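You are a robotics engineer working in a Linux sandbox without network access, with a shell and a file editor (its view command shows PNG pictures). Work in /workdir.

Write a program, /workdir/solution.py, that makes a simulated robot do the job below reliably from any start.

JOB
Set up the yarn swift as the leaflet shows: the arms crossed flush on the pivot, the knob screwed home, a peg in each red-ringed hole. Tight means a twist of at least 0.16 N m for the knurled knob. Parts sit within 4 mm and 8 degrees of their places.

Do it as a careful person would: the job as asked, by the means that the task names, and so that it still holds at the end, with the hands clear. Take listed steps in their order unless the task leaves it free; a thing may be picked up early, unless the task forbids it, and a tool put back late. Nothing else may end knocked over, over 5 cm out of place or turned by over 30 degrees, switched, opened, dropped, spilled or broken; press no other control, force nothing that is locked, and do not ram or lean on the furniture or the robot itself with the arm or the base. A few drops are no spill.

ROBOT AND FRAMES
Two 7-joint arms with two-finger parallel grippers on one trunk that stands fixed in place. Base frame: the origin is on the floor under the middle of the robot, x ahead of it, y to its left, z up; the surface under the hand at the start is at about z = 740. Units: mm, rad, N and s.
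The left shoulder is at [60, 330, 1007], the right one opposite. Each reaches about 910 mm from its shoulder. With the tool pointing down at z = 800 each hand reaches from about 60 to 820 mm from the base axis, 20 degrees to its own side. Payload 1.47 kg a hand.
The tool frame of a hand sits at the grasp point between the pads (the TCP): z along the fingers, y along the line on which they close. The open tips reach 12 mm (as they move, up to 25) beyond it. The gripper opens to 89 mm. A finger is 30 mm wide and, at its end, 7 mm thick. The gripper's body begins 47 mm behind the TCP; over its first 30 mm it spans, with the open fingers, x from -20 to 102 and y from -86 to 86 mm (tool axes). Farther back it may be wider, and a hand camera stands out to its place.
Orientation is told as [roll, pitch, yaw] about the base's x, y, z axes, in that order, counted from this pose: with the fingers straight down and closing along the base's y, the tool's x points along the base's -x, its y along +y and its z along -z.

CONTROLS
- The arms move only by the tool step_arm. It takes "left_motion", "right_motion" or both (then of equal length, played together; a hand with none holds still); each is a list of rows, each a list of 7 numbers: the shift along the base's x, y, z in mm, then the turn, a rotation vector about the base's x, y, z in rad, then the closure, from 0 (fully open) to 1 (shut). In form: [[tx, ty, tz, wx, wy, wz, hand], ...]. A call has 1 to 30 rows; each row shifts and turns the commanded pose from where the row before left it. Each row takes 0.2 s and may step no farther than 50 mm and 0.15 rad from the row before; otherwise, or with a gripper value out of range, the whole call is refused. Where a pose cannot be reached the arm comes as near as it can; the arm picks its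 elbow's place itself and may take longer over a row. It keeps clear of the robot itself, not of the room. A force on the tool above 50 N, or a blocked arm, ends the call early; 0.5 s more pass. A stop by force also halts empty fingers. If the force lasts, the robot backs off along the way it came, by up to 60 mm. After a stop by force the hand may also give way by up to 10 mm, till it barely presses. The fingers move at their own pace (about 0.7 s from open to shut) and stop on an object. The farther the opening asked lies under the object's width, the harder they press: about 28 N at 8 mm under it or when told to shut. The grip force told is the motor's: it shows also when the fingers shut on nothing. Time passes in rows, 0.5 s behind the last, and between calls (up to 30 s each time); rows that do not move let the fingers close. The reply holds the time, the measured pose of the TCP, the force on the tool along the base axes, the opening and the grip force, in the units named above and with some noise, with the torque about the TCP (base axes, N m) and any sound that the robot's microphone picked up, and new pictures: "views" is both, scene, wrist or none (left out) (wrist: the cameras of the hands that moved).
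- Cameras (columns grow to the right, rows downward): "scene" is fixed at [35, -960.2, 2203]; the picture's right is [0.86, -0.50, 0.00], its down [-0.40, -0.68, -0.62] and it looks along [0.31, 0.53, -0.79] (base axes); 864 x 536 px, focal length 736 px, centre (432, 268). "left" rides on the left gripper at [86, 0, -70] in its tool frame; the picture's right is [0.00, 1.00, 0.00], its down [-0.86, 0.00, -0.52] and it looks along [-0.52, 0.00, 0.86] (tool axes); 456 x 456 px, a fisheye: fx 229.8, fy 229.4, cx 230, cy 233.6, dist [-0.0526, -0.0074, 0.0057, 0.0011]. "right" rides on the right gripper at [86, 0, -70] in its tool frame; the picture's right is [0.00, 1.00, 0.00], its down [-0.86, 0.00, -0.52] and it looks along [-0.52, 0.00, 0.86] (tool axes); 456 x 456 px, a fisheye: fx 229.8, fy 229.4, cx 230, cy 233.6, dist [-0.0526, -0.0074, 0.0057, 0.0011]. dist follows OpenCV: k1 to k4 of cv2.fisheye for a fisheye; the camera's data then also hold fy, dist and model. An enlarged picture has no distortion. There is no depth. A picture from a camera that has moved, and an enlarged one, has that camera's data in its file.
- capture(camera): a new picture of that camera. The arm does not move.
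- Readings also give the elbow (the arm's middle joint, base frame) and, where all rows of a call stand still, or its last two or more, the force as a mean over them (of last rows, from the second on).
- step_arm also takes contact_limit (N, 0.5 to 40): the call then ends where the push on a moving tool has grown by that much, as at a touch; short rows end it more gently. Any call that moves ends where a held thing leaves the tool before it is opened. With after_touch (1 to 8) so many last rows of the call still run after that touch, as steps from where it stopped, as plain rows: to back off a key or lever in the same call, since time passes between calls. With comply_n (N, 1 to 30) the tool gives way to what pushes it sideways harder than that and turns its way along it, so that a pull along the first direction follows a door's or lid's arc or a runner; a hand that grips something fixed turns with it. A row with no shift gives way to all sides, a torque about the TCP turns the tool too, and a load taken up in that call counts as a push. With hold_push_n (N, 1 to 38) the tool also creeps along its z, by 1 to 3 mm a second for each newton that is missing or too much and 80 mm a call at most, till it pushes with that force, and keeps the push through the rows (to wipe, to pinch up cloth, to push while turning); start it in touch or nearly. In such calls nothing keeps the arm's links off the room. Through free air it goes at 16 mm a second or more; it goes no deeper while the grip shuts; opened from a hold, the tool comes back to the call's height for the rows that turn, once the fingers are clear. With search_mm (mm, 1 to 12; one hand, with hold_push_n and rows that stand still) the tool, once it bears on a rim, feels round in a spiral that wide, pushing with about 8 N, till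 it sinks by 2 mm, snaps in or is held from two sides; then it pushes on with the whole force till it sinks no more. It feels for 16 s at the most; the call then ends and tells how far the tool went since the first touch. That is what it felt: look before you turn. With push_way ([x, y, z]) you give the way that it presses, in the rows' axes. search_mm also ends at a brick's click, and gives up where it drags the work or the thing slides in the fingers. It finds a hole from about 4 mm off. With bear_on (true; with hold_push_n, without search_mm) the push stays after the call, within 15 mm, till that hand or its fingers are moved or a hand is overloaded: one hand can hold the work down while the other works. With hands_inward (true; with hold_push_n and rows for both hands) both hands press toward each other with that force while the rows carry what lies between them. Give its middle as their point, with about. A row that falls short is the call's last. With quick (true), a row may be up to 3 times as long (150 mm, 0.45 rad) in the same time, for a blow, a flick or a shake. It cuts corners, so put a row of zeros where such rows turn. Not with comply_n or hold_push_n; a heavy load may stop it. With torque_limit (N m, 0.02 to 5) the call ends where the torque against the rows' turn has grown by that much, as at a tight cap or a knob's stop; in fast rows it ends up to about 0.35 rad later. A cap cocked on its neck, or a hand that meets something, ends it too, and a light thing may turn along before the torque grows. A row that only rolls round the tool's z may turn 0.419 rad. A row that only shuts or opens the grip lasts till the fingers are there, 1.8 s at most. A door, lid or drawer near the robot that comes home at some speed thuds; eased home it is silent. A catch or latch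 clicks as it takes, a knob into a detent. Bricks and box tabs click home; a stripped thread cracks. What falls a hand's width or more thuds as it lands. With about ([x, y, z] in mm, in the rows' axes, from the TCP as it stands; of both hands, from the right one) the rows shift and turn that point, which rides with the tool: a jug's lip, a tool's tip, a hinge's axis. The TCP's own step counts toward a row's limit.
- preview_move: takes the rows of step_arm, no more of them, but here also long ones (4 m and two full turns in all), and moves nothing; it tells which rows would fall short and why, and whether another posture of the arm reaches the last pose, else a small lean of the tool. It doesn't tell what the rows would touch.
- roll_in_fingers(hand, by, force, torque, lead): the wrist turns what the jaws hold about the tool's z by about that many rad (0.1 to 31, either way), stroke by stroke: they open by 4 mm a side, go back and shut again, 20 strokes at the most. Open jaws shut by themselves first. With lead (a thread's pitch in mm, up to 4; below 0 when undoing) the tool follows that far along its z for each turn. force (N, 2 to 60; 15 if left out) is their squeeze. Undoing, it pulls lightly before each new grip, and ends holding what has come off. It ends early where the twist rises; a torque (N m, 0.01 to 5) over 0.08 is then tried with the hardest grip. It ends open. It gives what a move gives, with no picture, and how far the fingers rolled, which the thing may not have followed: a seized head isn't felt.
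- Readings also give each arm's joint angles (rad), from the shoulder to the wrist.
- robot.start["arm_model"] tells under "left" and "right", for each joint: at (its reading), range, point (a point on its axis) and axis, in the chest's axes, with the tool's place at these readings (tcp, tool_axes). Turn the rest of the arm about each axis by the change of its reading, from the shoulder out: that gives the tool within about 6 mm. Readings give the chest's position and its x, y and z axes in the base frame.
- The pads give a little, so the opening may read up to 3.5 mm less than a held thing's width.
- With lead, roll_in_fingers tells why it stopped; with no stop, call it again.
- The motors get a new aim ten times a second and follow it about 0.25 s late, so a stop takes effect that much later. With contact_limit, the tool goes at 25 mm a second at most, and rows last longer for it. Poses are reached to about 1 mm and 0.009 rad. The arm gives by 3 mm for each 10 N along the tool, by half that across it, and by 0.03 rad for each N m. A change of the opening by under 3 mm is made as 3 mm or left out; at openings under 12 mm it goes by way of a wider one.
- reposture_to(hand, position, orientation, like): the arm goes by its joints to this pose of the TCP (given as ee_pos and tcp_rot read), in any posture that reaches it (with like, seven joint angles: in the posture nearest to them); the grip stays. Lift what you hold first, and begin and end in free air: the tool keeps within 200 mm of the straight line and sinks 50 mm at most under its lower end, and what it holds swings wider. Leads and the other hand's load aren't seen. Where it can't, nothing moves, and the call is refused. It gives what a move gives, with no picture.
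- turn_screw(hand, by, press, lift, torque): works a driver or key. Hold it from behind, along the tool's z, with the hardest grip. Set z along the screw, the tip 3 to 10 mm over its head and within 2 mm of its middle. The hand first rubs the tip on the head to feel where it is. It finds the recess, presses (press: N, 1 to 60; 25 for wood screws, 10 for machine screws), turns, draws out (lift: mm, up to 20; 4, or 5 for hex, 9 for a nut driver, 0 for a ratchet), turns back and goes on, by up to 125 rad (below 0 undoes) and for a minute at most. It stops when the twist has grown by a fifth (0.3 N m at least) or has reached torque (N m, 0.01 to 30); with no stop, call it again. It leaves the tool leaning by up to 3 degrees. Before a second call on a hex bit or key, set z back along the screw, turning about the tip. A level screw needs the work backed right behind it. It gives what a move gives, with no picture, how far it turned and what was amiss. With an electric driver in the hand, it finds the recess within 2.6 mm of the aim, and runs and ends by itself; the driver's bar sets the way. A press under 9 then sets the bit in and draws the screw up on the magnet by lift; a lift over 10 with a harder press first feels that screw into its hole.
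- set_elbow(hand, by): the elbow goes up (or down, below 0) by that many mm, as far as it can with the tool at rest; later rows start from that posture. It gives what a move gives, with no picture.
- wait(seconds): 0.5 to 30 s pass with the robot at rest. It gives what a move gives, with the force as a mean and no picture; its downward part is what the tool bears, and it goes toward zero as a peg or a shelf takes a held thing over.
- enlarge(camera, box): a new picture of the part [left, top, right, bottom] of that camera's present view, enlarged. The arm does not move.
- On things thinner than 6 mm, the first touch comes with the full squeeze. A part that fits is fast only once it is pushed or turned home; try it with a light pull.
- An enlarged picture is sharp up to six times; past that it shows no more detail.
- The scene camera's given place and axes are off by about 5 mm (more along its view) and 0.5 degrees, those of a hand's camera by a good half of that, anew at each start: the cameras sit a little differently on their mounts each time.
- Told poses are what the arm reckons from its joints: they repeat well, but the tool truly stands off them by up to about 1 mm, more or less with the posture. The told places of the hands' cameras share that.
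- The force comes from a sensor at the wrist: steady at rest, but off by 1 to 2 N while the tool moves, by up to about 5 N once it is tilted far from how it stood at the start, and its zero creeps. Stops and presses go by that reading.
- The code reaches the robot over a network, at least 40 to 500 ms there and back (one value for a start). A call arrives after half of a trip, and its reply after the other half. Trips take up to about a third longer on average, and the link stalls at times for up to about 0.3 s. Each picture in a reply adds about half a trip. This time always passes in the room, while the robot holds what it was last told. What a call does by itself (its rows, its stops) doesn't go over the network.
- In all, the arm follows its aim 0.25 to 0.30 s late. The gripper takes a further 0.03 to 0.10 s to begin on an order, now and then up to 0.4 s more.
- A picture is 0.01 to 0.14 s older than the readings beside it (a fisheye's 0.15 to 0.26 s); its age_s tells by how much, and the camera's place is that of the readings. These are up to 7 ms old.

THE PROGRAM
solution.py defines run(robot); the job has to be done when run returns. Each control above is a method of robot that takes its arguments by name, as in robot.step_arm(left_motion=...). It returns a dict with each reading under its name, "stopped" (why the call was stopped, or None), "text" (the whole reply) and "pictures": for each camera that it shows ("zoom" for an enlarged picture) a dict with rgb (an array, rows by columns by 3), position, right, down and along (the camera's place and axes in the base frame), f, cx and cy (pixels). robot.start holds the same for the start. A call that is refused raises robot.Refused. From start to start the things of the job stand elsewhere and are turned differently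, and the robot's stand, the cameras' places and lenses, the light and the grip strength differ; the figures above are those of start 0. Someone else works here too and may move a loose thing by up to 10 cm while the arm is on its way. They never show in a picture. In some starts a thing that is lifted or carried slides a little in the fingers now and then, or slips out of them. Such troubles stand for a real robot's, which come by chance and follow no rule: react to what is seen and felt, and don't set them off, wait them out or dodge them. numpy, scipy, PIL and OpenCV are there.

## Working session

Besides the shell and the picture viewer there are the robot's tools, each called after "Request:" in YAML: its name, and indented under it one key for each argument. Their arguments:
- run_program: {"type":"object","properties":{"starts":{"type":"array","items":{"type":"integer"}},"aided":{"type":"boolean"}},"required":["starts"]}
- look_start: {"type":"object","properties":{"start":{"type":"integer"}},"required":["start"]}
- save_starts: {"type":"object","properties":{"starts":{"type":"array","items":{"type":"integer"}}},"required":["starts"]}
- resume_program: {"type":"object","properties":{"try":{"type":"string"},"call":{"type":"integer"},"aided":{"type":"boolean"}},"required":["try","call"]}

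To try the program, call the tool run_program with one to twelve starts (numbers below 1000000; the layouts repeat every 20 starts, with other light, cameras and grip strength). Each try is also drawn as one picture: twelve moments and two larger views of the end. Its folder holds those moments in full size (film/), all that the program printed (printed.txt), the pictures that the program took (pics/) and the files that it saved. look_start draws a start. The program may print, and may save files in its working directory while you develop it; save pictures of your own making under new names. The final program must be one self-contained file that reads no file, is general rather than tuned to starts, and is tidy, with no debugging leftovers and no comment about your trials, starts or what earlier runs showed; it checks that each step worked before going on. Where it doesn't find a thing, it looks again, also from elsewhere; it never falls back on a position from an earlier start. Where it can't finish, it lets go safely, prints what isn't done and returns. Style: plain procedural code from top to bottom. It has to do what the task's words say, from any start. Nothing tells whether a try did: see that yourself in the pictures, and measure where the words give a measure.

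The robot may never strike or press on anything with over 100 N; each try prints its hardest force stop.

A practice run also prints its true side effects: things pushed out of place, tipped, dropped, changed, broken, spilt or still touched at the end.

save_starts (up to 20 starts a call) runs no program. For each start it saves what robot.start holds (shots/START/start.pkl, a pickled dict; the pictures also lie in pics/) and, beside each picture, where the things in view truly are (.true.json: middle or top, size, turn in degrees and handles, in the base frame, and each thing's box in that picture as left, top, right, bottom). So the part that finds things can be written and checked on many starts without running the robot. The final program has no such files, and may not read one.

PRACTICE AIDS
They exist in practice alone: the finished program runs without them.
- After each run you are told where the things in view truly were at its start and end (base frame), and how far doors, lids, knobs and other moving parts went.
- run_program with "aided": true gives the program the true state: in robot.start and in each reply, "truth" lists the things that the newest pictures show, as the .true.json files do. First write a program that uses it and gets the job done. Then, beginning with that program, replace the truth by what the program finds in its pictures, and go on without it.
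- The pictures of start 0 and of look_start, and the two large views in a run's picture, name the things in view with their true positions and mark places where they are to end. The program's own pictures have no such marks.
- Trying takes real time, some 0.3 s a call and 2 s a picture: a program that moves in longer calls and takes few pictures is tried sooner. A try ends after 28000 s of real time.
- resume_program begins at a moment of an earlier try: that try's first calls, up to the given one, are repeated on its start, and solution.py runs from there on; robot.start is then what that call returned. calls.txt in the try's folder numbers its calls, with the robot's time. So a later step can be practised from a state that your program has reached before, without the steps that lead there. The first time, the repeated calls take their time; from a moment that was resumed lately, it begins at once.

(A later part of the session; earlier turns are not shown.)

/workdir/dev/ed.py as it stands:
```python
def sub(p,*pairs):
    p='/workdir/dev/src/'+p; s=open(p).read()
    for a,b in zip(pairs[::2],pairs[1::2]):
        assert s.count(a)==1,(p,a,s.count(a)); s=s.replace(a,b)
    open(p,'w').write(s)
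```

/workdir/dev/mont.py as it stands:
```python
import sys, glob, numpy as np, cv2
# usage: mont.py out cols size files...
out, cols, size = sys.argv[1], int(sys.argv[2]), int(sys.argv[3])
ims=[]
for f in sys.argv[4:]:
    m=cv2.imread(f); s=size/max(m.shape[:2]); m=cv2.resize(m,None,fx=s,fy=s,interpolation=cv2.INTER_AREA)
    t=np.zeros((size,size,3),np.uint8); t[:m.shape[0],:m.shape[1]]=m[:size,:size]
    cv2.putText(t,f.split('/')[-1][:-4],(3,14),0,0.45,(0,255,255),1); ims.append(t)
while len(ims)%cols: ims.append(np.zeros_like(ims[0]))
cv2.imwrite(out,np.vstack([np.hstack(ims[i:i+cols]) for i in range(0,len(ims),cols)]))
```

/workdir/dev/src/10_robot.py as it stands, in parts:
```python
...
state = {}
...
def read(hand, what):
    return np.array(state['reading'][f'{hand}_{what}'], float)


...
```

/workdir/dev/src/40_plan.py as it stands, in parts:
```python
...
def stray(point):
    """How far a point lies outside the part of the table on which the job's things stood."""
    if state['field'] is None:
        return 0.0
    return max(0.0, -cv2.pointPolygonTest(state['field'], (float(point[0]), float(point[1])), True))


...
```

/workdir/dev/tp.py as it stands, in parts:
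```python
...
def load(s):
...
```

```bash
cd /workdir/dev; cat src/60_job.py
```

```text
# ---------------------------------------------------------------- handling parts

# For each part: the heights above its seat at which it is lined up before a narrow place.
GATES = {'dark arm': (34.5,), 'pale arm': (25.5, 11.5), 'knob': (8.5,), 'peg': (16.5,)}


def grip(hand, kind, width):
    if abs(set_fingers(hand, 0) + 1 - width) > 3:
        raise Trouble(f'the fingers did not close on the {kind}')


def come_down(hand, goal, height):
    """Bring the open fingers down to a pose, the last stretch lined up and gently."""
    go(hand, shifted(goal, UP * height), step=15)
    steer(hand, shifted(goal, UP * height), within=0.6)
    if not sink(hand, goal, 4, 5) and tool_pose(hand)[2, 3] > goal[2, 3] + 2.5:
        raise Trouble('the fingers met something on their way down')


def let_go(hand):
    """Open the fingers and draw them off, upward along their faces."""
    held = state['held'].pop(hand, None)
    set_fingers(hand, held['width'] + 17 if held else max(state['width'][hand], OPENING['knob']))
    aim = state['aim'][hand]
    if aim[2, 3] < TABLE + 200:
        go(hand, shifted(aim, HOVER * unit(UP - aim[2, 1] * aim[:3, 1])), step=12)


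def pick_up(part, hand, grasp, style):
    """Measure a part from above and take it. Gives False instead if it lies otherwise than was planned for."""
    kind = part['kind']
    calibrate(hand)
    state['width'][hand] = opening(kind, style[1])
    state['tried'].append((hand, style[0]))
    travel(hand, shifted(grasp, UP * HOVER))
    tilt = 0.015 if kind == 'peg' else 0.004
    pose, _ = inspect(hand, kind, part['pose'], [4, 4, 2, tilt, tilt, 0.03 * (kind in ARMS)])
    if pose is None:
        state['false leads'].append(part['lead'])
        raise Trouble(f'the {kind} is not where it was seen')
    part['pose'] = pose
    near = [(np.linalg.norm(other - grasp, axis=0) @ [50, 50, 50, 1], other, same)
            for other, same in grasps_of(kind, pose, style)]
    change, grasp, pose = min(near, key=lambda option: option[0], default=(np.inf, None, None))
    if change > 18:
        return False
    come_down(hand, grasp, 28)
    width = GRIP_WIDTH[kind]
    if kind in ARMS and roll_of(pose) % 2:
        width = ARM_HEIGHT
    elif kind == 'peg' and style[1]:
        width = PEG_SHAFT
    grip(hand, kind, width)
    state['loose'] = [other for other in state['loose'] if other is not part]
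    state['held'][hand] = {'kind': kind, 'hold': np.linalg.inv(tool_pose(hand)) @ pose, 'from': pose,
                           'point': grip_point(kind, style[1]), 'width': width}
    go(hand, shifted(state['aim'][hand], UP * (45 if kind in ARMS else 25)), step=8)
    return True


def lower_in(hand, put, slack=2.5):
    """Lower the held part through its narrow places. Tells whether it came to bear at the height of its seat."""
    held = state['held'][hand]
    height = tool_pose(hand)[2, 3] - put[2, 3]
    gates = GATES[held['kind']]
    gates = gates[max(0, sum(gate > height for gate in gates) - 1):]
    go(hand, at_height(state['aim'][hand], put[2, 3] + max(height, gates[0])), shifted(put, UP * gates[0]), step=10)
    for gate, below in zip(gates, gates[1:] + (-9,)):
        steer(hand, shifted(put, UP * gate), held['hold'][:3, 3])
        if not sink(hand, shifted(state['aim'][hand], UP * (below - gate)), 1.5, 4):
            return -6 < tool_pose(hand)[2, 3] - put[2, 3] < slack
    return False


def wiggle_in(hand, put):
    """Lead a part that has caught on an edge round a small spiral, pushing lightly. Tells whether it sank home."""
    start = state['aim'][hand]
    spiral = [shifted(start, min(angle / 3, 1.8) * heading(angle)) for angle in np.linspace(0.6, 5 * np.pi, 25)]
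    stop = play(hand, spiral + [start] * 5, hold_push_n=3, push_way=[0, 0, -1])
    state['aim'][hand] = tool_pose(hand)
    check_hold(hand, stop)
    return abs(tool_pose(hand)[2, 3] - put[2, 3]) < 3


def put_down(hand, places):
    """Set the held part down on the first of these places that takes it, and let it go. Gives that place."""
    held, solids = state['held'][hand], solids_of(things_about())
    puts = ((*best_put(hand, held['kind'], held['hold'], place, solids), place) for place in places)
    for _, put, place in itertools.islice((option for option in puts if np.isfinite(option[0])), 4):
        slack = 4 if held['kind'] == 'peg' and place[2, 2] > 0.9 else 14
        travel(hand, shifted(put, UP * 40))
        if lower_in(hand, put, slack) or lower_in(hand, put, slack):
            let_go(hand)
            return place
        go(hand, shifted(put, UP * 40), step=12)
    raise Trouble(f'there is no place to put the {held["kind"]} down')


def hand_over(giver):
    """Pass an upside-down arm to the other hand, which then has it right side up. Gives that hand."""
    held, taker = state['held'][giver], HANDS[giver == 'left']
    hold = np.linalg.inv(grasp_pose(held['kind'], np.eye(4), 0, -84))
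    give, take = meeting(giver, taker, hold)
    travel(giver, give)
    steer(giver, give, within=1.0)
    state['width'][taker], state['aim'][taker] = 60.0, tool_pose(taker)
    try:
        go(taker, *plan_route(taker, backed(take)))
        steer(taker, backed(take), within=1.0)
        set_fingers(giver, 0)
        check_hold(giver)
        if not sink(taker, take, 5, 4):
            raise Trouble('the fingers met something on their way to the arm')
        grip(taker, held['kind'], ARM_WIDTH)
        state['held'] = {taker: dict(held, hold=hold, **{'from': rolled(held['from'], 2)})}
        state['busy'] = taker
    finally:
        idle = HANDS[state['busy'] == 'left']
        set_fingers(idle, 60.0)
        go(idle, backed(state['aim'][idle]), step=12)
        park(idle)
    return taker


def relay(kind, seat):
    """Move a part to a place on the table from where it can be brought to its seat, righting an arm on the way.
    Tells whether there is such a place."""
    for part in loose_parts(kind):
        things, roll = things_about(part), roll_of(part['pose']) if kind in ARMS else 0
        lifting = best_way(part, part['pose'], things)
        for place in handy_places(part, seat) if np.isfinite(lifting[0]) else ():
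            target = rolled(place, 0.55) if roll % 2 else place
            cost, hand, grasp, style = lifting if roll == 2 else best_way(part, target, things)
            if cost > 10:
                continue
            if pick_up(part, hand, grasp, style):
                if roll == 2:
                    hand = hand_over(hand)
                place = put_down(hand, handy_places(part, seat) if roll == 2 else [target])
                look_for(kind, place[:3, 3], hand)
            return True
    return False


def spin_cross(angle):
    """Straddle an arm with open fingers and lead the cross round its pivot."""
    middle, width, options = state['swift'][:3, 3], 56.0, []
    solids, fixed = solids_of(things_about()), solids_of(things_about()[len(state['mounted']):])
    spots = itertools.product(filter(is_mounted, ARMS), (-165, -100, -62, 62, 100, 165))
    for (arm, x), lean, hand in itertools.product(spots, (0, 0.4, -0.4), HANDS):
        sweep = angle + np.sign(angle) * (width - ARM_WIDTH) / 2 / abs(x)
        for pose in spins(arm, state['swift'] @ SEATS[arm]):
            grasp = grasp_pose(arm, pose, lean, GRIP_POINT[arm][0] - x)
            costs = [pose_cost(hand, circled(grasp, middle, share * sweep), width, around, pose[2, 3])
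                     for share, around in ((0, solids), (0.5, fixed), (1, fixed))]
            options.append((sum(costs) + 3 * abs(lean) + 60 / abs(x), hand, grasp, sweep))
    cost, hand, grasp, sweep = min(options, key=lambda option: option[0])
    if not np.isfinite(cost):
        raise Trouble('the cross is out of reach')
    state['width'][hand] = width
    travel(hand, shifted(grasp, UP * HOVER))
    come_down(hand, grasp, 28)
    circle_hand(hand, middle, sweep, 0.03, contact_limit=6)
    let_go(hand)
    state['swift'] = spun(state['swift'], angle)
    find_swift_again(hand)


def push_clear(kind):
    """Push a part that the fingers can't get round out into the open, and look where it has gone."""
    part, hand, (above, behind, ahead, away) = helpful_push(kind)
    calibrate(hand)
    state['width'][hand] = 0.0
    travel(hand, above)
    steer(hand, above, within=0.8)
    if sink(hand, behind, 4, 4):
        sink(hand, ahead, 4, 5)
    go(hand, shifted(away, state['aim'][hand][:3, 3] - ahead[:3, 3]), step=12)
    state['width'][hand] = OPENING[kind]
    state['loose'] = [other for other in state['loose'] if other is not part]
    look_for(kind, ahead[:3, 3], hand)


def fetch(kind, seat):
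    """Pick up a loose part of this kind in a way that suits its seat, making room first if need be. Gives the hand."""
    for _ in range(12):
        for part in loose_parts(kind):
            if part['fallen']:
                examine(part)
        if not loose_parts(kind):
            raise Trouble(f'no loose {kind} was found')
        (cost, hand, grasp, style), part = plan_step(kind, seat, state['swift'])
        if np.isfinite(cost):
            if pick_up(part, hand, grasp, style):
                return hand
        elif not relay(kind, seat):
            if angle := helpful_spin(kind, seat):
                spin_cross(np.clip(angle, -0.7, 0.7))
            else:
                push_clear(kind)
    raise Trouble(f'the {kind} could not be picked up')


def lined_up(kind, hold, seat, tool):
    """The tool pose near this one that has the held part right in its seat."""
    part = tool @ hold
    if kind in ARMS:
        return max(spins(kind, seat), key=lambda pose: pose[:3, 0] @ part[:3, 0]) @ np.linalg.inv(hold)
    return frame(seat[:3, 3], turn(swing_between(part[:3, 2], UP)) @ part[:3, :3]) @ np.linalg.inv(hold)


def measure_swift(hand, kind, seat):
    """The swift's pose from a close-up of what bears this seat, or None."""
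    if kind == 'peg':
        bed = min(ARMS, key=lambda arm: abs(to_local(SEATS[arm], seat[:3, 3])[1]))
        spot = to_local(SEATS[bed], seat[:3, 3]) + UP * PEG_TIP
    else:
        bed, spot = 'dark arm' if kind == 'pale arm' else 'base', None
    bed_seat = SEATS.get(bed, np.eye(4))
    spread = [4, 4, 1, 0.004, 0.004, 0] if bed == 'base' else [4, 4, 2, 0.012, 0.012, 0.04]
    found, _ = inspect(hand, bed, state['swift'] @ bed_seat, spread, spot)
    return None if found is None else found @ np.linalg.inv(bed_seat)


def sight_seat(hand, seat):
    """Hold the part beside its seat and measure both. Gives the tool pose that seats it."""
    held = state['held'][hand]
    kind = held['kind']
    for attempt in range(6):
        solids = solids_of(things_about())
        cost, put = best_put(hand, kind, held['hold'], state['swift'] @ seat, solids)
        if not np.isfinite(cost) or kind in ARMS and cross_room(state['swift'], [kind]) < -4:
            raise Trouble(f'the place of the {kind} is blocked or out of reach')
        travel(hand, lookout(hand, put, solids))
        if not inspect_hold(hand):
            if attempt > 1:
                break
            continue
        swift = measure_swift(hand, kind, seat)
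        if swift is None:
            find_swift_again(hand)
            if kind == 'dark arm':
                state['swift'] = roomiest_cross()
            continue
        shift = apart(swift @ seat, state['swift'] @ seat)
        state['swift'] = frame([*swift[:2, 3], TABLE], turn(UP * bearing(swift[:3, 0])))
        seated = lined_up(kind, held['hold'], swift @ seat, tool_pose(hand))
        if shift < 10 and np.linalg.norm(seated[:3, 2] - put[:3, 2]) < 0.1:
            return seated
    raise Trouble(f'the {kind} and its place could not be made out')


def set_in(hand, seat):
    """Set the held part in its seat, tapping round the measured place if it doesn't go in at once.
    A peg has rocked the cross down, which is eased back."""
    kind = state['held'][hand]['kind']
    for attempt in range(4):
        put = sight_seat(hand, seat)
        go(hand, at_height(put, state['aim'][hand][2, 3]), step=15)
        offsets = [np.zeros(3)] * 2
        if attempt > 1 and kind not in ARMS:
            offsets += [0.4 * attempt * heading(attempt + tap * np.pi / 3) for tap in range(6)]
        for offset in offsets:
            if lower_in(hand, shifted(put, offset)) or kind in ARMS and wiggle_in(hand, put):
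                if kind == 'peg':
                    aim = state['aim'][hand]
                    go(hand, shifted(aim, UP * np.clip(put[2, 3] - aim[2, 3], 0, 3)), step=0.7)
                return
        go(hand, at_height(state['aim'][hand], put[2, 3] + LOOKOUT[kind][2]), step=8)
    raise Trouble(f'the {kind} would not go in')


def sits_right(hand, kind, pose, within=3.5):
    """Whether a close-up shows the part upright in its place: from where the hand is, or else from
    another side once the part has had time to come to rest."""
    tilt = 0.04 if kind == 'peg' else 0.012
    for twist in (None, 0.7, -0.7):
        if twist:
            state['robot'].wait(seconds=5)
            if (stand := vantage(hand, to_world(pose, UP * GRIP_POINT[kind][2]), 190, twist)) is not None:
                travel(hand, stand)
        found, _ = inspect(hand, kind, pose, [3, 3, 3, tilt, tilt, 0.03 * (kind in ARMS)])
        if found is not None and abs(found[2, 3] - pose[2, 3]) < within and apart(found, pose) < 18:
            if found[2, 2] > np.cos(0.06):
                return True
    return False


# ---------------------------------------------------------------- the knob

TIGHT, CLEAR_OF_KNOB, KNOB_HOME = 0.22, 44.0, frame(UP * THREAD_FOOT)


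def circle_hand(hand, middle, angle, pace, **options):
    """Circle the hand round an upright axis, `pace` rad a row. Tells why it stopped, or None."""
    start, count = state['aim'][hand], int(np.ceil(abs(angle) / pace))
    return play(hand, [circled(start, middle, angle * (row + 1) / count) for row in range(count)], **options)


def roll_hand(hand, middle, angle, **options):
    """Turn the hand round the knob: an upright hand only needs to roll. Tells why it stopped, or None."""
    start, count = state['aim'][hand], int(np.ceil(abs(angle) / 0.3))
    if start[2, 2] > -0.999:
        return circle_hand(hand, middle, angle, 0.13, **options)
    return play(hand, [spun(start, -angle * (row + 1) / count) for row in range(count)], **options)


def free_turn(hand, pose, middle, way, solids):
    """How far the hand can circle round the knob from this pose, one way."""
    angle = 0.0
    while angle < 2.2:
        farther = circled(pose, middle, way * (angle + 0.15))
        if not np.isfinite(pose_cost(hand, farther, OPENING['knob'], solids, middle[2], 0)):
            break
        angle += 0.15
    return angle


def knob_stroke(middle):
    """The hand and grasp with the longest stroke round the knob, and how far it can turn back and ahead."""
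    solids = solids_of([thing for thing in things_about() if thing[0] not in ('knob', 'base')])
    options = []
    for hand, lean in itertools.product(HANDS, (0, 0.2, 0.4, 0.6)):
        grasp = grasp_pose('knob', spun(frame(middle), bearing(middle - state['shoulder'][hand])), lean)
        if np.isfinite(pose_cost(hand, grasp, OPENING['knob'], solids, middle[2])):
            back, ahead = (free_turn(hand, grasp, middle, way, solids) for way in (1, -1))
            merit = back + ahead - 3 * lean + 0.2 * (hand == state['busy']) + (hand in state['calibrated'])
            if back + ahead > 0.5:
                options.append((merit, hand, grasp, back, ahead))
    if not options:
        raise Trouble('the knob is out of reach')
    return max(options, key=lambda option: option[0])[1:]


def knob_twist(hand, middle):
    """The torque with which the knob resists a clockwise turn."""
    lever = (tool_pose(hand)[:3, 3] - middle) / 1000
    return read(hand, 'torque')[2] + np.cross(lever, read(hand, 'wrist_force'))[2]


def tighten(hand, middle, span):
    """Turn the knob on in small steps and let it go. Tells whether its twist reached the mark."""
    play(hand, [state['aim'][hand]] * 2)
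    zero, twists = knob_twist(hand, middle), [0.0]
    grip(hand, 'knob', GRIP_WIDTH['knob'])
    while twists[-1] < TIGHT and 0.06 * len(twists) < min(span, 0.9):
        play(hand, [circled(state['aim'][hand], middle, -0.06)] * 2)
        twists.append(knob_twist(hand, middle) - zero)
    set_fingers(hand, CLEAR_OF_KNOB)
    return twists[-1] >= TIGHT or min(twists[-3:]) > 0.185


def screw_home():
    """Turn the knob down stroke by stroke until it bears on the arms, then tighten it."""
    seat = (state['swift'] @ KNOB_HOME)[:3, 3] + UP * 2
    hand, grasp, back, ahead = knob_stroke(seat)
    state['width'][hand] = OPENING['knob']
    travel(hand, shifted(grasp, UP * HOVER))
    found, _ = inspect(hand, 'knob', frame(seat + UP * 2), [3, 3, 4, 0.004, 0.004, 0])
    if found is None:
        raise Trouble('the knob was not seen on its stud')
    middle = np.array([*found[:2, 3], seat[2]])
    start, span = circled(shifted(grasp, middle - seat), middle, back), back + ahead
    go(hand, shifted(start, UP * HOVER))
    come_down(hand, start, 35)
    start, bears = state['aim'][hand], False
    for _ in range(int(9 * 2 * np.pi / span) + 4):
        if not bears:
            grip(hand, 'knob', GRIP_WIDTH['knob'])
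            bears = roll_hand(hand, middle, -span, torque_limit=0.08) is not None
            set_fingers(hand, CLEAR_OF_KNOB)
        elif tighten(hand, middle, span):
            break
        else:
            bears = False
        turned = wrap(bearing(start[:3, 0]) - bearing(state['aim'][hand][:3, 0]) - span / 2) + span / 2
        roll_hand(hand, middle, turned)
        steer(hand, start, within=0.8)
    else:
        raise Trouble('the knob would not get tight')
    let_go(hand)
    if not sits_right(hand, 'knob', state['swift'] @ KNOB_HOME, within=2.5):
        raise Trouble('the knob is not down on the arms')


# ---------------------------------------------------------------- the job

ATTEMPTS = 6


def free_hand(hand):
    """Put down what the hand holds, best where it came from, and draw the hand off."""
    state['aim'][hand] = tool_pose(hand)
    if hand not in state['held']:
        return let_go(hand)
    kind, origin = state['held'][hand]['kind'], state['held'][hand]['from']
    if state['aim'][hand][2, 3] < TABLE + 200:
        go(hand, shifted(state['aim'][hand], UP * 25), step=8)
    inspect_hold(hand)
    others = solids_of([thing for thing in things_about() if thing[0] != 'holder'])
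    places = resting_places(kind, origin, things_about())
    if origin[2, 2] > 0.995 and origin[2, 3] < TABLE + 10 and room([origin], part_balls(kind), others) > 8:
        places = itertools.chain([origin], places)
    put_down(hand, places)


def recover():
    """After trouble: empty the hand, and look where everything is now."""
    views, state['disturbed'] = [], True
    if hand := state['busy']:
        place = tool_pose(hand)[:3, 3]
        free_hand(hand)
        level_elbow(hand)
        views = look_around(place, hand)
    survey(views)


def persist(step, *arguments):
    """Do a step; after trouble, look afresh and try it again."""
    for attempt in range(ATTEMPTS):
        try:
            if attempt:
                recover()
            return step(*arguments)
        except (Trouble, state['robot'].Refused) as trouble:
            print(f'Trouble: {trouble}.')
    raise Trouble(f'still in trouble after {ATTEMPTS} attempts')


def get_ready():
    """Park the hands, find everything, and learn how the cameras sit."""
    for hand in HANDS:
        aside = park_pose(hand)
        go(hand, at_height(state['aim'][hand], aside[2, 3]),
           circled(aside, aside[:3, 3], np.clip(wrist_twist(hand), -2, 2)), aside)
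        level_elbow(hand)
    state['busy'] = None
    survey([])
    places = [to_world(part['pose'], part_balls(part['kind'])[:, :3]) for part in state['loose']]
    places.append(circle(state['swift'][:3, 3], ARM_LENGTH / 2, 12)[0])
    state['field'] = cv2.convexHull(np.vstack(places)[:, :2].astype(np.float32))
    for hand in HANDS[::-1]:
        calibrate(hand)


def make_room():
    """Choose how the cross is to lie, and move the knob aside if the arms would make it hard to get at."""
    state['swift'] = roomiest_cross()
    for part in loose_parts('knob'):
        now, later = (best_way(part, state['swift'] @ SEATS['knob'], things_about(part) + arms)[0]
                      for arms in ([], arms_to_come()))
        if later > now + 0.7 and relay('knob', SEATS['knob']):
            state['swift'] = roomiest_cross()


def mount(kind, seat):
    """Fetch a part, set it in its seat, let it go and see that it sits right."""
    state['wanted'] = kind
    if kind == 'dark arm':
        make_room()
    hand = fetch(kind, seat)
    set_in(hand, seat)
    let_go(hand)
    if not sits_right(hand, kind, state['swift'] @ seat):
        raise Trouble(f'the {kind} does not sit right')
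    state['mounted'].append((kind, seat))
    state['tried'] = []


def empty_seats(seats):
    """The pegs' seats that are still to be filled, those farthest from the loose pegs first."""
    empty = [seat for seat in seats if not any(seat is taken for _, taken in state['mounted'])]
    pegs = [part['pose'] for part in loose_parts('peg')]
    return sorted(empty, key=lambda seat: -sum(apart(state['swift'] @ seat, peg) for peg in pegs))


def check_pegs(seats):
    """Look whether all the pegs still stand upright; strike off those that don't."""
    hand = state['busy']
    state['robot'].wait(seconds=8)
    views = find_swift_again(hand)
    for seat in seats:
        score, pose = find(views, 'peg', (state['swift'] @ seat)[:2, 3], 21, floor=seat[2, 3])[0]
        if not sits_right(hand, 'peg', pose if score > ENOUGH['peg'] else state['swift'] @ seat):
            state['mounted'] = [entry for entry in state['mounted'] if entry[1] is not seat]


def clear_hands():
    """Leave nothing in the hands and park them."""
    for _ in range(3):
        try:
            if hand := state['busy']:
                free_hand(hand)
                park(hand)
            return
        except (Trouble, state['robot'].Refused) as trouble:
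            print(f'Trouble: {trouble}.')
            if hand in state['held']:
                move(hand, at_height(state['aim'][hand], TABLE), step=4, contact_limit=3)
                state['held'].pop(hand)


def run(robot):
    connect(robot)
    try:
        persist(get_ready)
        for kind in ARMS + ('knob',):
            persist(mount, kind, SEATS[kind])
        persist(screw_home)
        state['tight'] = True
        seats = persist(ring_seats)
        for _ in range(3):
            for seat in empty_seats(seats):
                persist(mount, 'peg', seat)
            persist(check_pegs, seats)
            if not empty_seats(seats):
                break
    except Trouble as trouble:
        print(f'Giving up: {trouble}.')
    clear_hands()
    kinds = [kind for kind, _ in state['mounted']]
    undone = [f'{count - kinds.count(kind)} {kind} not in place'
              for kind, count in COUNT.items() if kinds.count(kind) < count]
    if not state['tight']:
        undone.append('the knob not tightened')
    print('Not done: ' + ', '.join(undone) + '.' if undone else 'The yarn swift is set up.')
```

```bash
cd /workdir/dev; cat tb.py; cat tb2.py; cat mock.py
```

```text
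# tb.py snap | tb.py k|g first last [-v] [-p]: recovery of a realistically fallen knob / peg in the mock
import sys,copy
import mock as K
from mock import *
class Snap(Exception): pass
def snaps(L):
    out=[]; M=K.M=Mock(L,'none'); real=G['set_in']
    def spy(hand,seat):
        k=state['held'][hand]['kind']
        if k not in ARMS: out.append(pickle.dumps((M,dict(state),hand,seat,G.get('_seats'))))
        real(hand,seat)
    rs=G['ring_seats']
    def rs2(): G['_seats']=rs(); return G['_seats']
    G.update(set_in=spy,ring_seats=rs2); G['run'](M); G.update(set_in=real,ring_seats=rs); return out
def gap(M,p,q):
    k=p['kind']; sol=solids_of([(o['kind'],o['pose']) for o in M.parts if o is not p]+[('holder',h) for h in M.holes]+[('leaflet',l@frame([15,0,0])) for l in M.leaf])
    balls=np.array([(0,0,5,5),(0,0,20,8),(0,0,35,8),(0,0,50,8),(0,0,65,8),(0,0,80,8),(0,0,97,11.)]) if k=='peg' else np.array([(0,0,13.,16.5)])
    return room([q],balls,sol)
def fall(M,p,seat,rng):
    k=p['kind']; at=p['pose'][:3,3]+unit((seat[:3,3]-p['pose'][:3,3])*[1,1,0])*max(0,rng.uniform(-30,70))
    tilt=rng.choice([0,.87,np.pi/2,np.pi],p=[.4,.25,.2,.15]); low,high=state['field']
    for n in range(2000):
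        ax=turn(UP*rng.uniform(0,7))@(LYING_PEG[:3,:3] if k=='peg' else turn([0,tilt,0])); mid=part_balls(k)[:,:3].mean(0)
        q=frame(at+np.r_[rng.normal(size=2)*((35 if k=='peg' else 20)+n/10),0]-ax@mid,ax); q=shifted(q,UP*(TABLE-lowest(k,q)))
        if gap(M,p,q)<0: continue
        if abs(q[2,2])<.9 and rng.random()<.6:
            d=unit(np.cross(UP,q[:3,2]))*rng.choice([-1,1])
            for _ in range(int(rng.uniform(0,120 if k=='peg' else 50))):
                if gap(M,p,shifted(q,d))<0: break
                q=shifted(q,d)
        c=to_world(q,mid)[:2]
        if (c>low-45).all() and (c<high+60).all(): break
    p['pose']=q; M.note(f'fell {k} {c.round()} up {q[2,2]:.1f} gap {gap(M,p,q):.0f}')
def plot(M):
    im=np.full((420,420,3),255,np.uint8); c=M.base['pose'][:2,3]+[0,-90]; px=lambda w:(int(210-(w[1]-c[1])*.7),int(210-(w[0]-c[0])*.7))
    cv2.circle(im,px(M.base['pose'][:3,3]),57,(120,120,120),-1)
    for h in M.holes: cv2.fillPoly(im,[np.array([px(to_world(h,[x,y,0])) for x,y in ((27,26),(27,-26),(-27,-26),(-27,26))])],(60,80,130))
    for l in M.leaf: cv2.line(im,px(to_world(l,[0,210,0])),px(to_world(l,[0,-210,0])),(0,0,0),2)
    for p in sorted(M.parts,key=lambda p:p['pose'][2,3]):
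        if p['kind']=='base': continue
        for b in part_balls(p['kind']): cv2.circle(im,px(to_world(p['pose'],b[:3])),int(b[3]*.7),{'peg':(0,0,255),'knob':(0,170,220)}.get(p['kind'],(150,200,230)),-1 if p['kind'] not in ARMS else 1)
    return im
def setup(kind,seed):
    S=pickle.load(open('/workdir/dev/snaps.pkl','rb'))[seed%20]; rng=np.random.default_rng(seed)
    S=[pickle.loads(s) for s in S]; S=[s for s in S if s[1]['held'][s[2]]['kind']==kind]
    M,st,hand,seat,seats=S[rng.integers(len(S))]; K.M=M; state.clear(); state.update(st); M.notes=[]; M.done=True
    fall(M,M.held.pop(hand)[0],state['swift']@seat,rng); M.w[hand]=0; state['held'].pop(hand); return M,seat,seats
if __name__=='__main__':
  if sys.argv[1]=='snap': pickle.dump([snaps(L) for L in range(20)],open('/workdir/dev/snaps.pkl','wb')); sys.exit()
  kind={'k':'knob','g':'peg'}[sys.argv[1]]; ims=[]; bad=0; seeds=range(int(sys.argv[2]),int(sys.argv[3])) if sys.argv[3][0]!='-' else map(int,sys.argv[2].split(','))
  for seed in seeds:
    M,seat,seats=setup(kind,seed); t0=time.time(); buf=io.StringIO(); im=plot(M); G['ATTEMPTS']=3
    with contextlib.redirect_stdout(buf):
        try:
            G['recover']()
            for s in ([seat] if kind=='knob' else G['empty_seats'](seats)): G['persist'](G['mount'],kind,s)
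        except Trouble: pass
        except Exception: print(traceback.format_exc()[-700:])
    L=buf.getvalue().strip().split('\n'); ok=all(p['on'] for p in M.parts if p['kind']==kind); bad+=not ok
    odd=not ok or any(n[:3] in('HIT','RAM','REF','REL','rea') for n in M.notes) or L!=['']
    if odd or '-v' in sys.argv: print(seed,'OK' if ok else 'FAIL',f'{time.time()-t0:.0f}s',M.notes,*(x.replace('Trouble: ','') for x in dict.fromkeys(L)),flush=True)
    if not ok or '-v' in sys.argv: cv2.putText(im,str(seed),(5,22),0,.7,(0,0,0),2); ims+=[im]
  print('failed',bad)
  if ims:
    ims=ims[:15]; ims+=[ims[0]*0]*(-len(ims)%5); cv2.imwrite(f'/workdir/dev/m{sys.argv[1]}.png',np.vstack([np.hstack(ims[i:i+5]) for i in range(0,len(ims),5)]))
from tb import *
real=G['plan_route']
def pr(hand,goal):
    try: return real(hand,goal)
    except Trouble:
        st=state['aim'][hand]; f=lambda p:f"{p[:3,3].round()} z{p[:3,2].round(1)} x{p[:3,0].round(1)} m{reach_margin(hand,p):.0f} tw{swing_and_twist(hand,p)[1]:.1f} gap{room([p],hand_balls(hand),solids_of(things_about())):.0f}"
        print(seed,hand,'held' if hand in state['held'] else '',[x.name for x in traceback.extract_stack()][-4:-2],f(st),'->',f(goal)); raise Snap()
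G['plan_route']=pr
for a in sys.argv[1:]:
    kind,seed={'k':'knob','g':'peg'}[a[0]],int(a[1:]); M,seat,seats=setup(kind,seed)
    try:
        G['recover']()
        for s in ([seat] if kind=='knob' else G['empty_seats'](seats)): G['mount'](kind,s)
    except (Snap,Trouble): pass
# logic test: kinematic mock robot, find/fit answered from the truth. usage: mock.py MODE first last [-v]
import sys,pickle,json,time,io,contextlib,traceback
import all as A
from all import *
G=A.__dict__
class Refused(Exception): pass
class Mock:
    Refused=Refused
    def __init__(s,seed,mode):
        s.rng=np.random.default_rng(seed); L=seed%20; s.start=pickle.load(open(f'/workdir/shots/{L}/start.pkl','rb')); s.mode=mode
        T={}
        for f in glob.glob(f'/workdir/shots/{L}/pics/*.true.json'):
            J=json.load(open(f)); J=J if isinstance(J,list) else J['things']
            for t in J: T[(t['name'],tuple(t['centre']))]=t
        P=lambda t:frame([*t['centre'][:2],t['foot_top_z'][0]],turn(UP*np.radians(t['yaw'])))
        s.parts=[dict(kind=KIND[k[0]],pose=P(t),on=False) for k,t in T.items() if k[0] in KIND]
        s.base=[p for p in s.parts if p['kind']=='base'][0]; s.base['on']=True
        s.leaf=[frame([*t['centre'][:2],TABLE],turn(UP*np.radians(t['yaw']+90)))@frame([-96.5,0,0]) for k,t in T.items() if k[0]=='leaflet']
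        H=[p['pose'][:3,3] for p in s.parts if p['kind']=='peg']; s.holes=[frame(h,turn(UP*bearing(H[0]-H[-1]))) for h in H]
        connect(s); s.pose={h:tool_pose(h) for h in HANDS}; s.w={h:88.9 for h in HANDS}; s.held={}; s.screw=0; s.tq=0; s.clock=0; s.notes=[]; s.j7={h:wrist_twist(h) for h in HANDS}
        s.grips=0; s.event=int(s.rng.integers(1,3 if '-a' in sys.argv else 8)); s.since=0; s.delay=s.rng.integers(1,9); s.done=False
    def note(s,t):
        if any(f.name=='spin_cross' for f in traceback.extract_stack()) and t[:3]=='HIT' and 'arm' in t: return
        if t[:3] in('HIT','RAM','REF','REL','rea'): t+=' in '+'/'.join([f.name for f in traceback.extract_stack() if 'src/' in f.filename and f.name not in('run','persist','play','move','go')][-3:])
        if t not in s.notes: s.notes.append(t)
    def reply(s,stop=None):
        r={'stopped':stop,'text':'','clock':s.clock}
        for h in HANDS:
            r.update({h+'_ee_pos':s.pose[h][:3,3].tolist(),h+'_tcp_rot':Rotation.from_matrix(s.pose[h][:3,:3]@TOOL_DOWN).as_euler('xyz').tolist(),h+'_width':s.w[h],h+'_wrist_force':[0,0,0],h+'_torque':[0,0,s.tq],h+'_gripper_force':0,
              h+'_joint angles':[0]*6+[s.j7[h]*(1 if h=='left' else -1)]})
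        return r
    def pic(s,h): return dict(s.start['pictures'][h])
    def capture(s,camera): return {'pictures':{camera:s.pic(camera)}}
    def enlarge(s,camera,box):
        assert 0<=box[0]<box[2]<=456 and 0<=box[1]<box[3]<=456,box
        return {'pictures':{'zoom':s.pic(camera)}}
    def set_elbow(s,**k): return s.reply()
    def wait(s,seconds): s.clock+=seconds; return s.reply()
    def support(s,p):
        k,q=p['kind'],p['pose']; d=apart(q,s.base['pose'])
        if k in ARMS and d<2: return 790
        if k=='knob' and d<2 and q[2,2]>.99: return 816
        if k=='peg' and q[2,2]>.99:
            if any(apart(q,h)<2 for h in s.holes): return 747
            if any(o['on'] and o['kind'] in ARMS and min(np.linalg.norm(to_world(o['pose'],[x,0,0])[:2]-q[:2,3]) for x in (-122,122))<2 for o in s.parts): return 795
        return 740
    def free(s,p,pose,gap=3):
        sol=solids_of([(o['kind'],o['pose']) for o in s.parts if o is not p]+[('leaflet',l) for l in s.leaf]+[('holder',h) for h in s.holes])
        return room([pose],part_balls(p['kind']),sol)>gap
    def fall(s,p):
        k=p['kind']; at=to_world(p['pose'],GRIP_POINT[k] if k not in ARMS else (0,0,0))
        for n in range(500):
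            ax=turn(UP*(s.rng.uniform(0,7) if k not in ARMS else bearing(p['pose'][:3,0])+s.rng.normal()*.3))
            if k=='peg': ax=ax@LYING_PEG[:3,:3]
            if k in ARMS: ax=ax@turn([s.rng.integers(4)*np.pi/2,0,0])
            if k=='knob': ax=ax@turn([0,s.rng.choice([0,.87,.87,np.pi/2,np.pi]),0])
            q=frame(at+np.r_[s.rng.normal(size=2)*(30+n),0]-ax@(GRIP_POINT[k] if k not in ARMS else (0,0,0)),ax); q=shifted(q,UP*(TABLE-lowest(k,q)))
            if s.free(p,q): break
        p['pose']=q; s.note(f'fell {k} {to_world(q,GRIP_POINT[k])[:2].round()} up {q[2,2]:.0f}')
    def shove(s):
        for n in range(200):
            d=heading(s.rng.uniform(0,7))*s.rng.uniform(60,100); p=s.parts[s.rng.integers(len(s.parts))] if s.rng.random()<.5 else s.base
            if any(p is o for o,_ in s.held.values()): continue
            group=[o for o in s.parts if o['on']] if p['on'] else [o for o in s.parts if o['kind']=='peg' and not o['on'] and not any(o is x for x,_ in s.held.values())] if p['kind']=='peg' else [p]
            rest=[o for o in s.parts if not any(o is g for g in group) and not any(o is x for x,_ in s.held.values())]
            sol=solids_of([(o['kind'],o['pose']) for o in rest]+[('leaflet',l) for l in s.leaf]+[('holder',h) for h in s.holes if p['on'] or p['kind']!='peg'])
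            if any(room([shifted(g['pose'],d)],part_balls(g['kind']) if g['kind']!='base' else np.array([[0,0,5,82.]]),sol)<2 for g in group): continue
            if min(np.linalg.norm((p['pose'][:3,3]+d-state['shoulder'][h])[:2]) for h in HANDS)>720: continue
            for g in group: g['pose']=shifted(g['pose'],d)
            if p['kind']=='peg' and not p['on']: s.holes=[shifted(h,d) for h in s.holes]
            return s.note(f"shoved {'swift' if p['on'] else p['kind']} to {p['pose'][:2,3].round()}")
    def step_arm(s,left_motion=None,right_motion=None,contact_limit=None,torque_limit=None,hold_push_n=None,push_way=None):
        h='left' if left_motion else 'right'; rows=np.array(left_motion or right_motion); assert 0<len(rows)<=30; s.clock+=.8+.2*len(rows)
        for row in rows:
            old=s.pose[h]; roll=not row[:3].any() and np.linalg.norm(np.cross(row[3:6],old[:3,2]))<1e-3
            if np.linalg.norm(row[:3])>50 or np.linalg.norm(row[3:6])>(.419 if roll else .15): s.note('REFUSED'); raise Refused(str(row))
            new=frame(old[:3,3]+row[:3],turn(row[3:6])@old[:3,:3]); w=88.9*(1-row[6])
            if reach_margin(h,new)<-15 and s.clock>20: s.note(f'reach {h} {reach_margin(h,new)//20*20:.0f}')
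            if h in s.held and w>s.gw:
                p=s.held.pop(h)[0]; sup=s.support(p); s.tq=0
                if p['on']: pass
                elif any(p is o for o,_ in s.held.values()): s.note('passed')
                elif abs(lowest(p['kind'],p['pose'])-sup)>3: s.fall(p); s.note('RELEASED IN AIR')
                else:
                    p['on']=sup>760
                    if p['kind'] in ARMS and .3<abs(p['pose'][2,1])<.9: p['pose']=rolled(p['pose'],-np.arctan2(p['pose'][2,1],p['pose'][2,2])/(np.pi/2)); s.note('laid over')
            if h not in s.held and w<5<s.w[h]:
                for p in s.parts:
                    if p['kind']!='base' and (dr:=[d for q in (p['pose'],spun(p['pose'],np.pi)) for d in ((0,27,47,70) if p['kind']=='peg' else (0,50)) if (abs(to_local(old,to_world(q,grip_point(p['kind'],d)))-[0,0,12])<[12,6,13+6*(p['kind'] in ARMS)]).all()]):
                        s.gw=16 if dr[0] and p['kind']=='peg' else 18 if p['kind'] in ARMS and abs(old[:3,1]@p['pose'][:3,2])>.7 else GRIP_WIDTH[p['kind']]
                        s.held[h]=(p,np.linalg.inv(old)@p['pose'])
                        if not (p['kind']=='knob' and p['on']): p['on']=False; s.grips+=1; s.since=0
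            s.w[h]=s.gw if h in s.held else w
            s.pose[h]=new; s.j7[h]+=wrap(swing_and_twist(h,new)[1]-s.j7[h])
            if h in s.held:
                p,hold=s.held[h]
                if p['on']:
                    s.screw-=row[5]; p['pose'][2,3]=max(808.5,816-s.screw*.2); s.tq=max(0,s.screw-38)*.6
                    if torque_limit and s.tq>torque_limit: return s.reply('torque')
                    continue
                p['pose']=new@hold; under=s.support(p)-lowest(p['kind'],p['pose'])
                if under>0 and row[2]<0:
                    s.pose[h]=shifted(new,UP*under); p['pose']=s.pose[h]@hold
                    if not contact_limit: s.note('RAM')
                    return s.reply('force')
                s.since+=np.linalg.norm(row[:3])>5
            elif contact_limit and abs(row[5])>.005:
                for p in s.parts:
                    if p['on'] and p['kind']!='base': p['pose']=circled(p['pose'],s.base['pose'][:3,3],row[5]*.8)
                s.note('spin'); continue
            if s.grips==s.event and s.since>=s.delay+4 and not s.done and h in s.held:
                s.done=True
                if s.mode=='drop': s.fall(s.held.pop(h)[0]); s.w[h]=0; return s.reply('the held thing left the tool')
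                if s.mode=='shove': s.shove(); s.calm=s.clock+12
            if s.clock>getattr(s,'calm',0):
                things=[(o['kind'],o['pose']) for o in s.parts if not any(o is x for x,_ in s.held.values())]+[('leaflet',l) for l in s.leaf]
                for k,q in things:
                    sol=solids_of([(k,q)])
                    if np.linalg.norm(q[:3,3]-new[:3,3])>520: continue
                    if room([new],gripper_balls(s.w[h]),sol)<-4: s.note(f'HIT {k} with hand')
                    if h in s.held and not(k in('base',)+ARMS and s.support(s.held[h][0])>760) and room([s.held[h][0]['pose']],part_balls(s.held[h][0]['kind']),sol)<-5: s.note(f"HIT {k} with {s.held[h][0]['kind']}"); '-d' in sys.argv and print(k,room([s.held[h][0]['pose']],part_balls(s.held[h][0]['kind']),sol),s.held[h][0]['pose'][:3,3].round(),np.degrees(bearing(s.held[h][0]['pose'][:3,0])).round(),q[:3,3].round(),file=sys.stderr)
        return s.reply()
def mfind(views,look,middle,reach,count=1,floor=0.0,things=()):
    out=[]; kind=look.replace('lying ','').replace('perched ','')
    if kind=='cross': return [(.9,at_height([p['pose'] for p in M.parts if p['kind']=='dark arm'][0],TABLE))]
    if kind=='leaflet': out=[(.9,l) for l in M.leaf]
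    for p in M.parts:
        q=p['pose']
        if p['kind']!=kind or abs(lowest(kind,q)-TABLE-floor)>9 or any(p is o for o,_ in M.held.values()) or any(k==kind and apart(t,q)<15 for k,t in things): continue
        if kind=='peg' and (q[2,2]<.5)!=(look!='peg'): continue
        c=to_world(q,GRIP_POINT[kind]) if kind in('knob','peg') else to_world(q,UP*9)
        ang=bearing(-q[:3,2]) if look=='lying peg' else bearing(q[:3,0])%np.pi if kind in ARMS else 0
        if (abs(c[:2]-np.array(middle)[:2])<=np.array(reach)+1).all(): out.append((.95,frame([*(c[:2]+M.rng.normal(size=2)),TABLE+floor],turn(UP*ang))))
    return (out+[(.1,frame([*middle[:2],TABLE+floor]))]*count)[:count]
def mfit(view,kind,guess,spread,pivot=(0,0,0),others=()):
    for p in M.parts:
        q=p['pose']
        if p['kind']!=kind or kind not in ARMS and q[:3,2]@guess[:3,2]<.9: continue
        q=max([q,spun(q,np.pi)],key=lambda a:a[:3,0]@guess[:3,0]) if kind in ARMS else frame(q[:3,3],turn(swing_between(guess[:3,2],q[:3,2]))@guess[:3,:3])
        if np.linalg.norm(to_world(q,pivot)-to_world(guess,pivot))<14 and q[:3,2]@guess[:3,2]>.9 and q[:3,0]@guess[:3,0]>.9 and in_picture(view,project(view,to_world(q,pivot)),20): return q,.9
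    return guess,.1
def mtop(views,grid,h,*a):
    o=np.zeros((*grid.shape[:2],len(COLOURS))); o[1]=1; return o
G.update(find=mfind,fit=mfit,top_view=mtop)
if __name__=='__main__':
  for seed in range(int(sys.argv[2]),int(sys.argv[3])):
    M=Mock(seed,sys.argv[1]); t0=time.time(); buf=io.StringIO()
    with contextlib.redirect_stdout(buf):
        try: G['run'](M)
        except Exception: print(traceback.format_exc()[-700:])
    L=buf.getvalue().strip().split('\n'); ok=all(p['on'] for p in M.parts) and M.screw>38.3
    odd=not ok or any(n[:3] in('HIT','RAM','REF','REL','rea') for n in M.notes) or len(L)>2
    if odd or '-v' in sys.argv: print(seed,'OK' if ok else 'FAIL',M.grips,f'{M.clock:.0f}s/{time.time()-t0:.0f}s',M.notes,*(dict.fromkeys(L[:-1]) if ok else dict.fromkeys(L)),flush=True)
    else: print('.',end='',flush=True)
```

```bash
cd /workdir/dev; export OMP_NUM_THREADS=1; python - <<'E'
from ed import sub
sub('../tb.py',"; low,high=state['field']","; low,high=state['field'][:,0].min(0),state['field'][:,0].max(0)") if False else None
s=open('tb.py').read().replace("; low,high=state['field']","").replace("if (c>low-45).all() and (c<high+60).all(): break","if stray(c)<70: break"); open('tb.py','w').write(s)
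E
cat ed.py; cat build.sh; cat rdrops.py; ls ../shots/19/pics; python -c "
import json;J=json.load(open('../shots/19/pics/000_scene.true.json'));J=J if isinstance(J,list) else J['things']
for t in J: print(t['name'],t['centre'],t.get('size'))"; python mont.py m.png 3 600 ../shots/{19,18,12,17,8,11}/pics/000_scene.png
```

```text
def sub(p,*pairs):
    p='/workdir/dev/src/'+p; s=open(p).read()
    for a,b in zip(pairs[::2],pairs[1::2]):
        assert s.count(a)==1,(p,a,s.count(a)); s=s.replace(a,b)
    open(p,'w').write(s)
#!/bin/bash
# build.sh [dev [extra python]]
cd /workdir/dev; cat src/*.py > ../solution.py; [ "$1" = dev ] && { cat spy.py; echo "$2"; } >> ../solution.py; python -m py_compile ../solution.py && wc -l ../solution.py
# rdrops.py kinds -> snippet for build.sh: lets go of the knob / a peg / an arm early in a carry, at a random tilt (dev tests only)
import sys
print('_KINDS=',repr(sys.argv[1]))
print('''
_travel, _N, _R = travel, {}, []
def travel(hand, goal):
    held = state['held'].get(hand)
    if not _R:
        rng = np.random.default_rng(int(abs(sum(state['robot'].start['left_ee_pos']) + state['robot'].start['pictures']['left']['f']) * 1000)); _R.append(rng)
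        _R.append({'knob': 1 * ('k' in _KINDS), 'peg': rng.integers(1, 5) * ('g' in _KINDS), ARMS[rng.integers(2)]: 1 * ('a' in _KINDS)})
    if held and not held.get('seen'):
        held['seen'] = 1; k = held['kind']; _N[k] = _N.get(k, 0) + 1; rng = _R[0]
        if _N[k] == _R[1].get(k):
            state['aim'][hand] = tool_pose(hand)
            way = plan_route(hand, goal); way = [state['aim'][hand]] + way
            fine = [p for a, b in zip(way, way[1:]) for p in poses_between(hand, a, b, 1 + int(np.linalg.norm(a[:3, 3] - b[:3, 3]) / 10))]
            n = min(rng.integers(1, 12), len(fine) - 1); go(hand, *fine[:n + 1], rest=0)
            a = state['aim'][hand]; sol = solids_of(things_about()) + [(False, frame(UP * (TABLE - 50)), np.array([3000, 3000, 50]))]
            for _ in range(20):
                p = frame(a[:3, 3], turn(heading(rng.uniform(0, 7)) * rng.uniform(0.15, 0.7 if k == 'knob' else 0.3)) @ a[:3, :3])
                if reach_margin(hand, p) > 5 and room([p], hand_balls(hand), sol) > 3: go(hand, p); break
            set_fingers(hand, held['width'] + 12); _say('DROPPED', k, tool_pose(hand)[:3, 3]); set_fingers(hand, 0); check_hold(hand)
    _travel(hand, goal)
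''')
000_left.json
000_left.png
000_left.true.json
000_right.json
000_right.png
000_right.true.json
000_scene.json
000_scene.png
000_scene.true.json
swift base [714.0, -182.0, 781.0] [164.0, 164.0, 82.0]
dark swift arm [633.0, 135.0, 749.0] [360.0, 32.0, 18.0]
pale swift arm [650.0, 224.0, 749.0] [360.0, 32.0, 18.0]
yarn peg [497.0, -355.0, 800.0] [22.0, 22.0, 106.0]
yarn peg [549.0, -358.0, 800.0] [22.0, 22.0, 106.0]
yarn peg [601.0, -360.0, 800.0] [22.0, 22.0, 106.0]
yarn peg [653.0, -363.0, 800.0] [22.0, 22.0, 106.0]
knurled knob [804.0, -333.0, 751.0] [34.0, 34.0, 23.0]
peg holder [575.0, -359.0, 750.0] [52.0, 210.0, 20.0]
knob nut [508.0, 338.0, 752.0] [27.0, 27.0, 23.0]
knob nut [508.0, 400.0, 752.0] [27.0, 27.0, 23.0]
basket hoop [668.0, 380.0, 747.0] [184.0, 103.0, 14.0]
```

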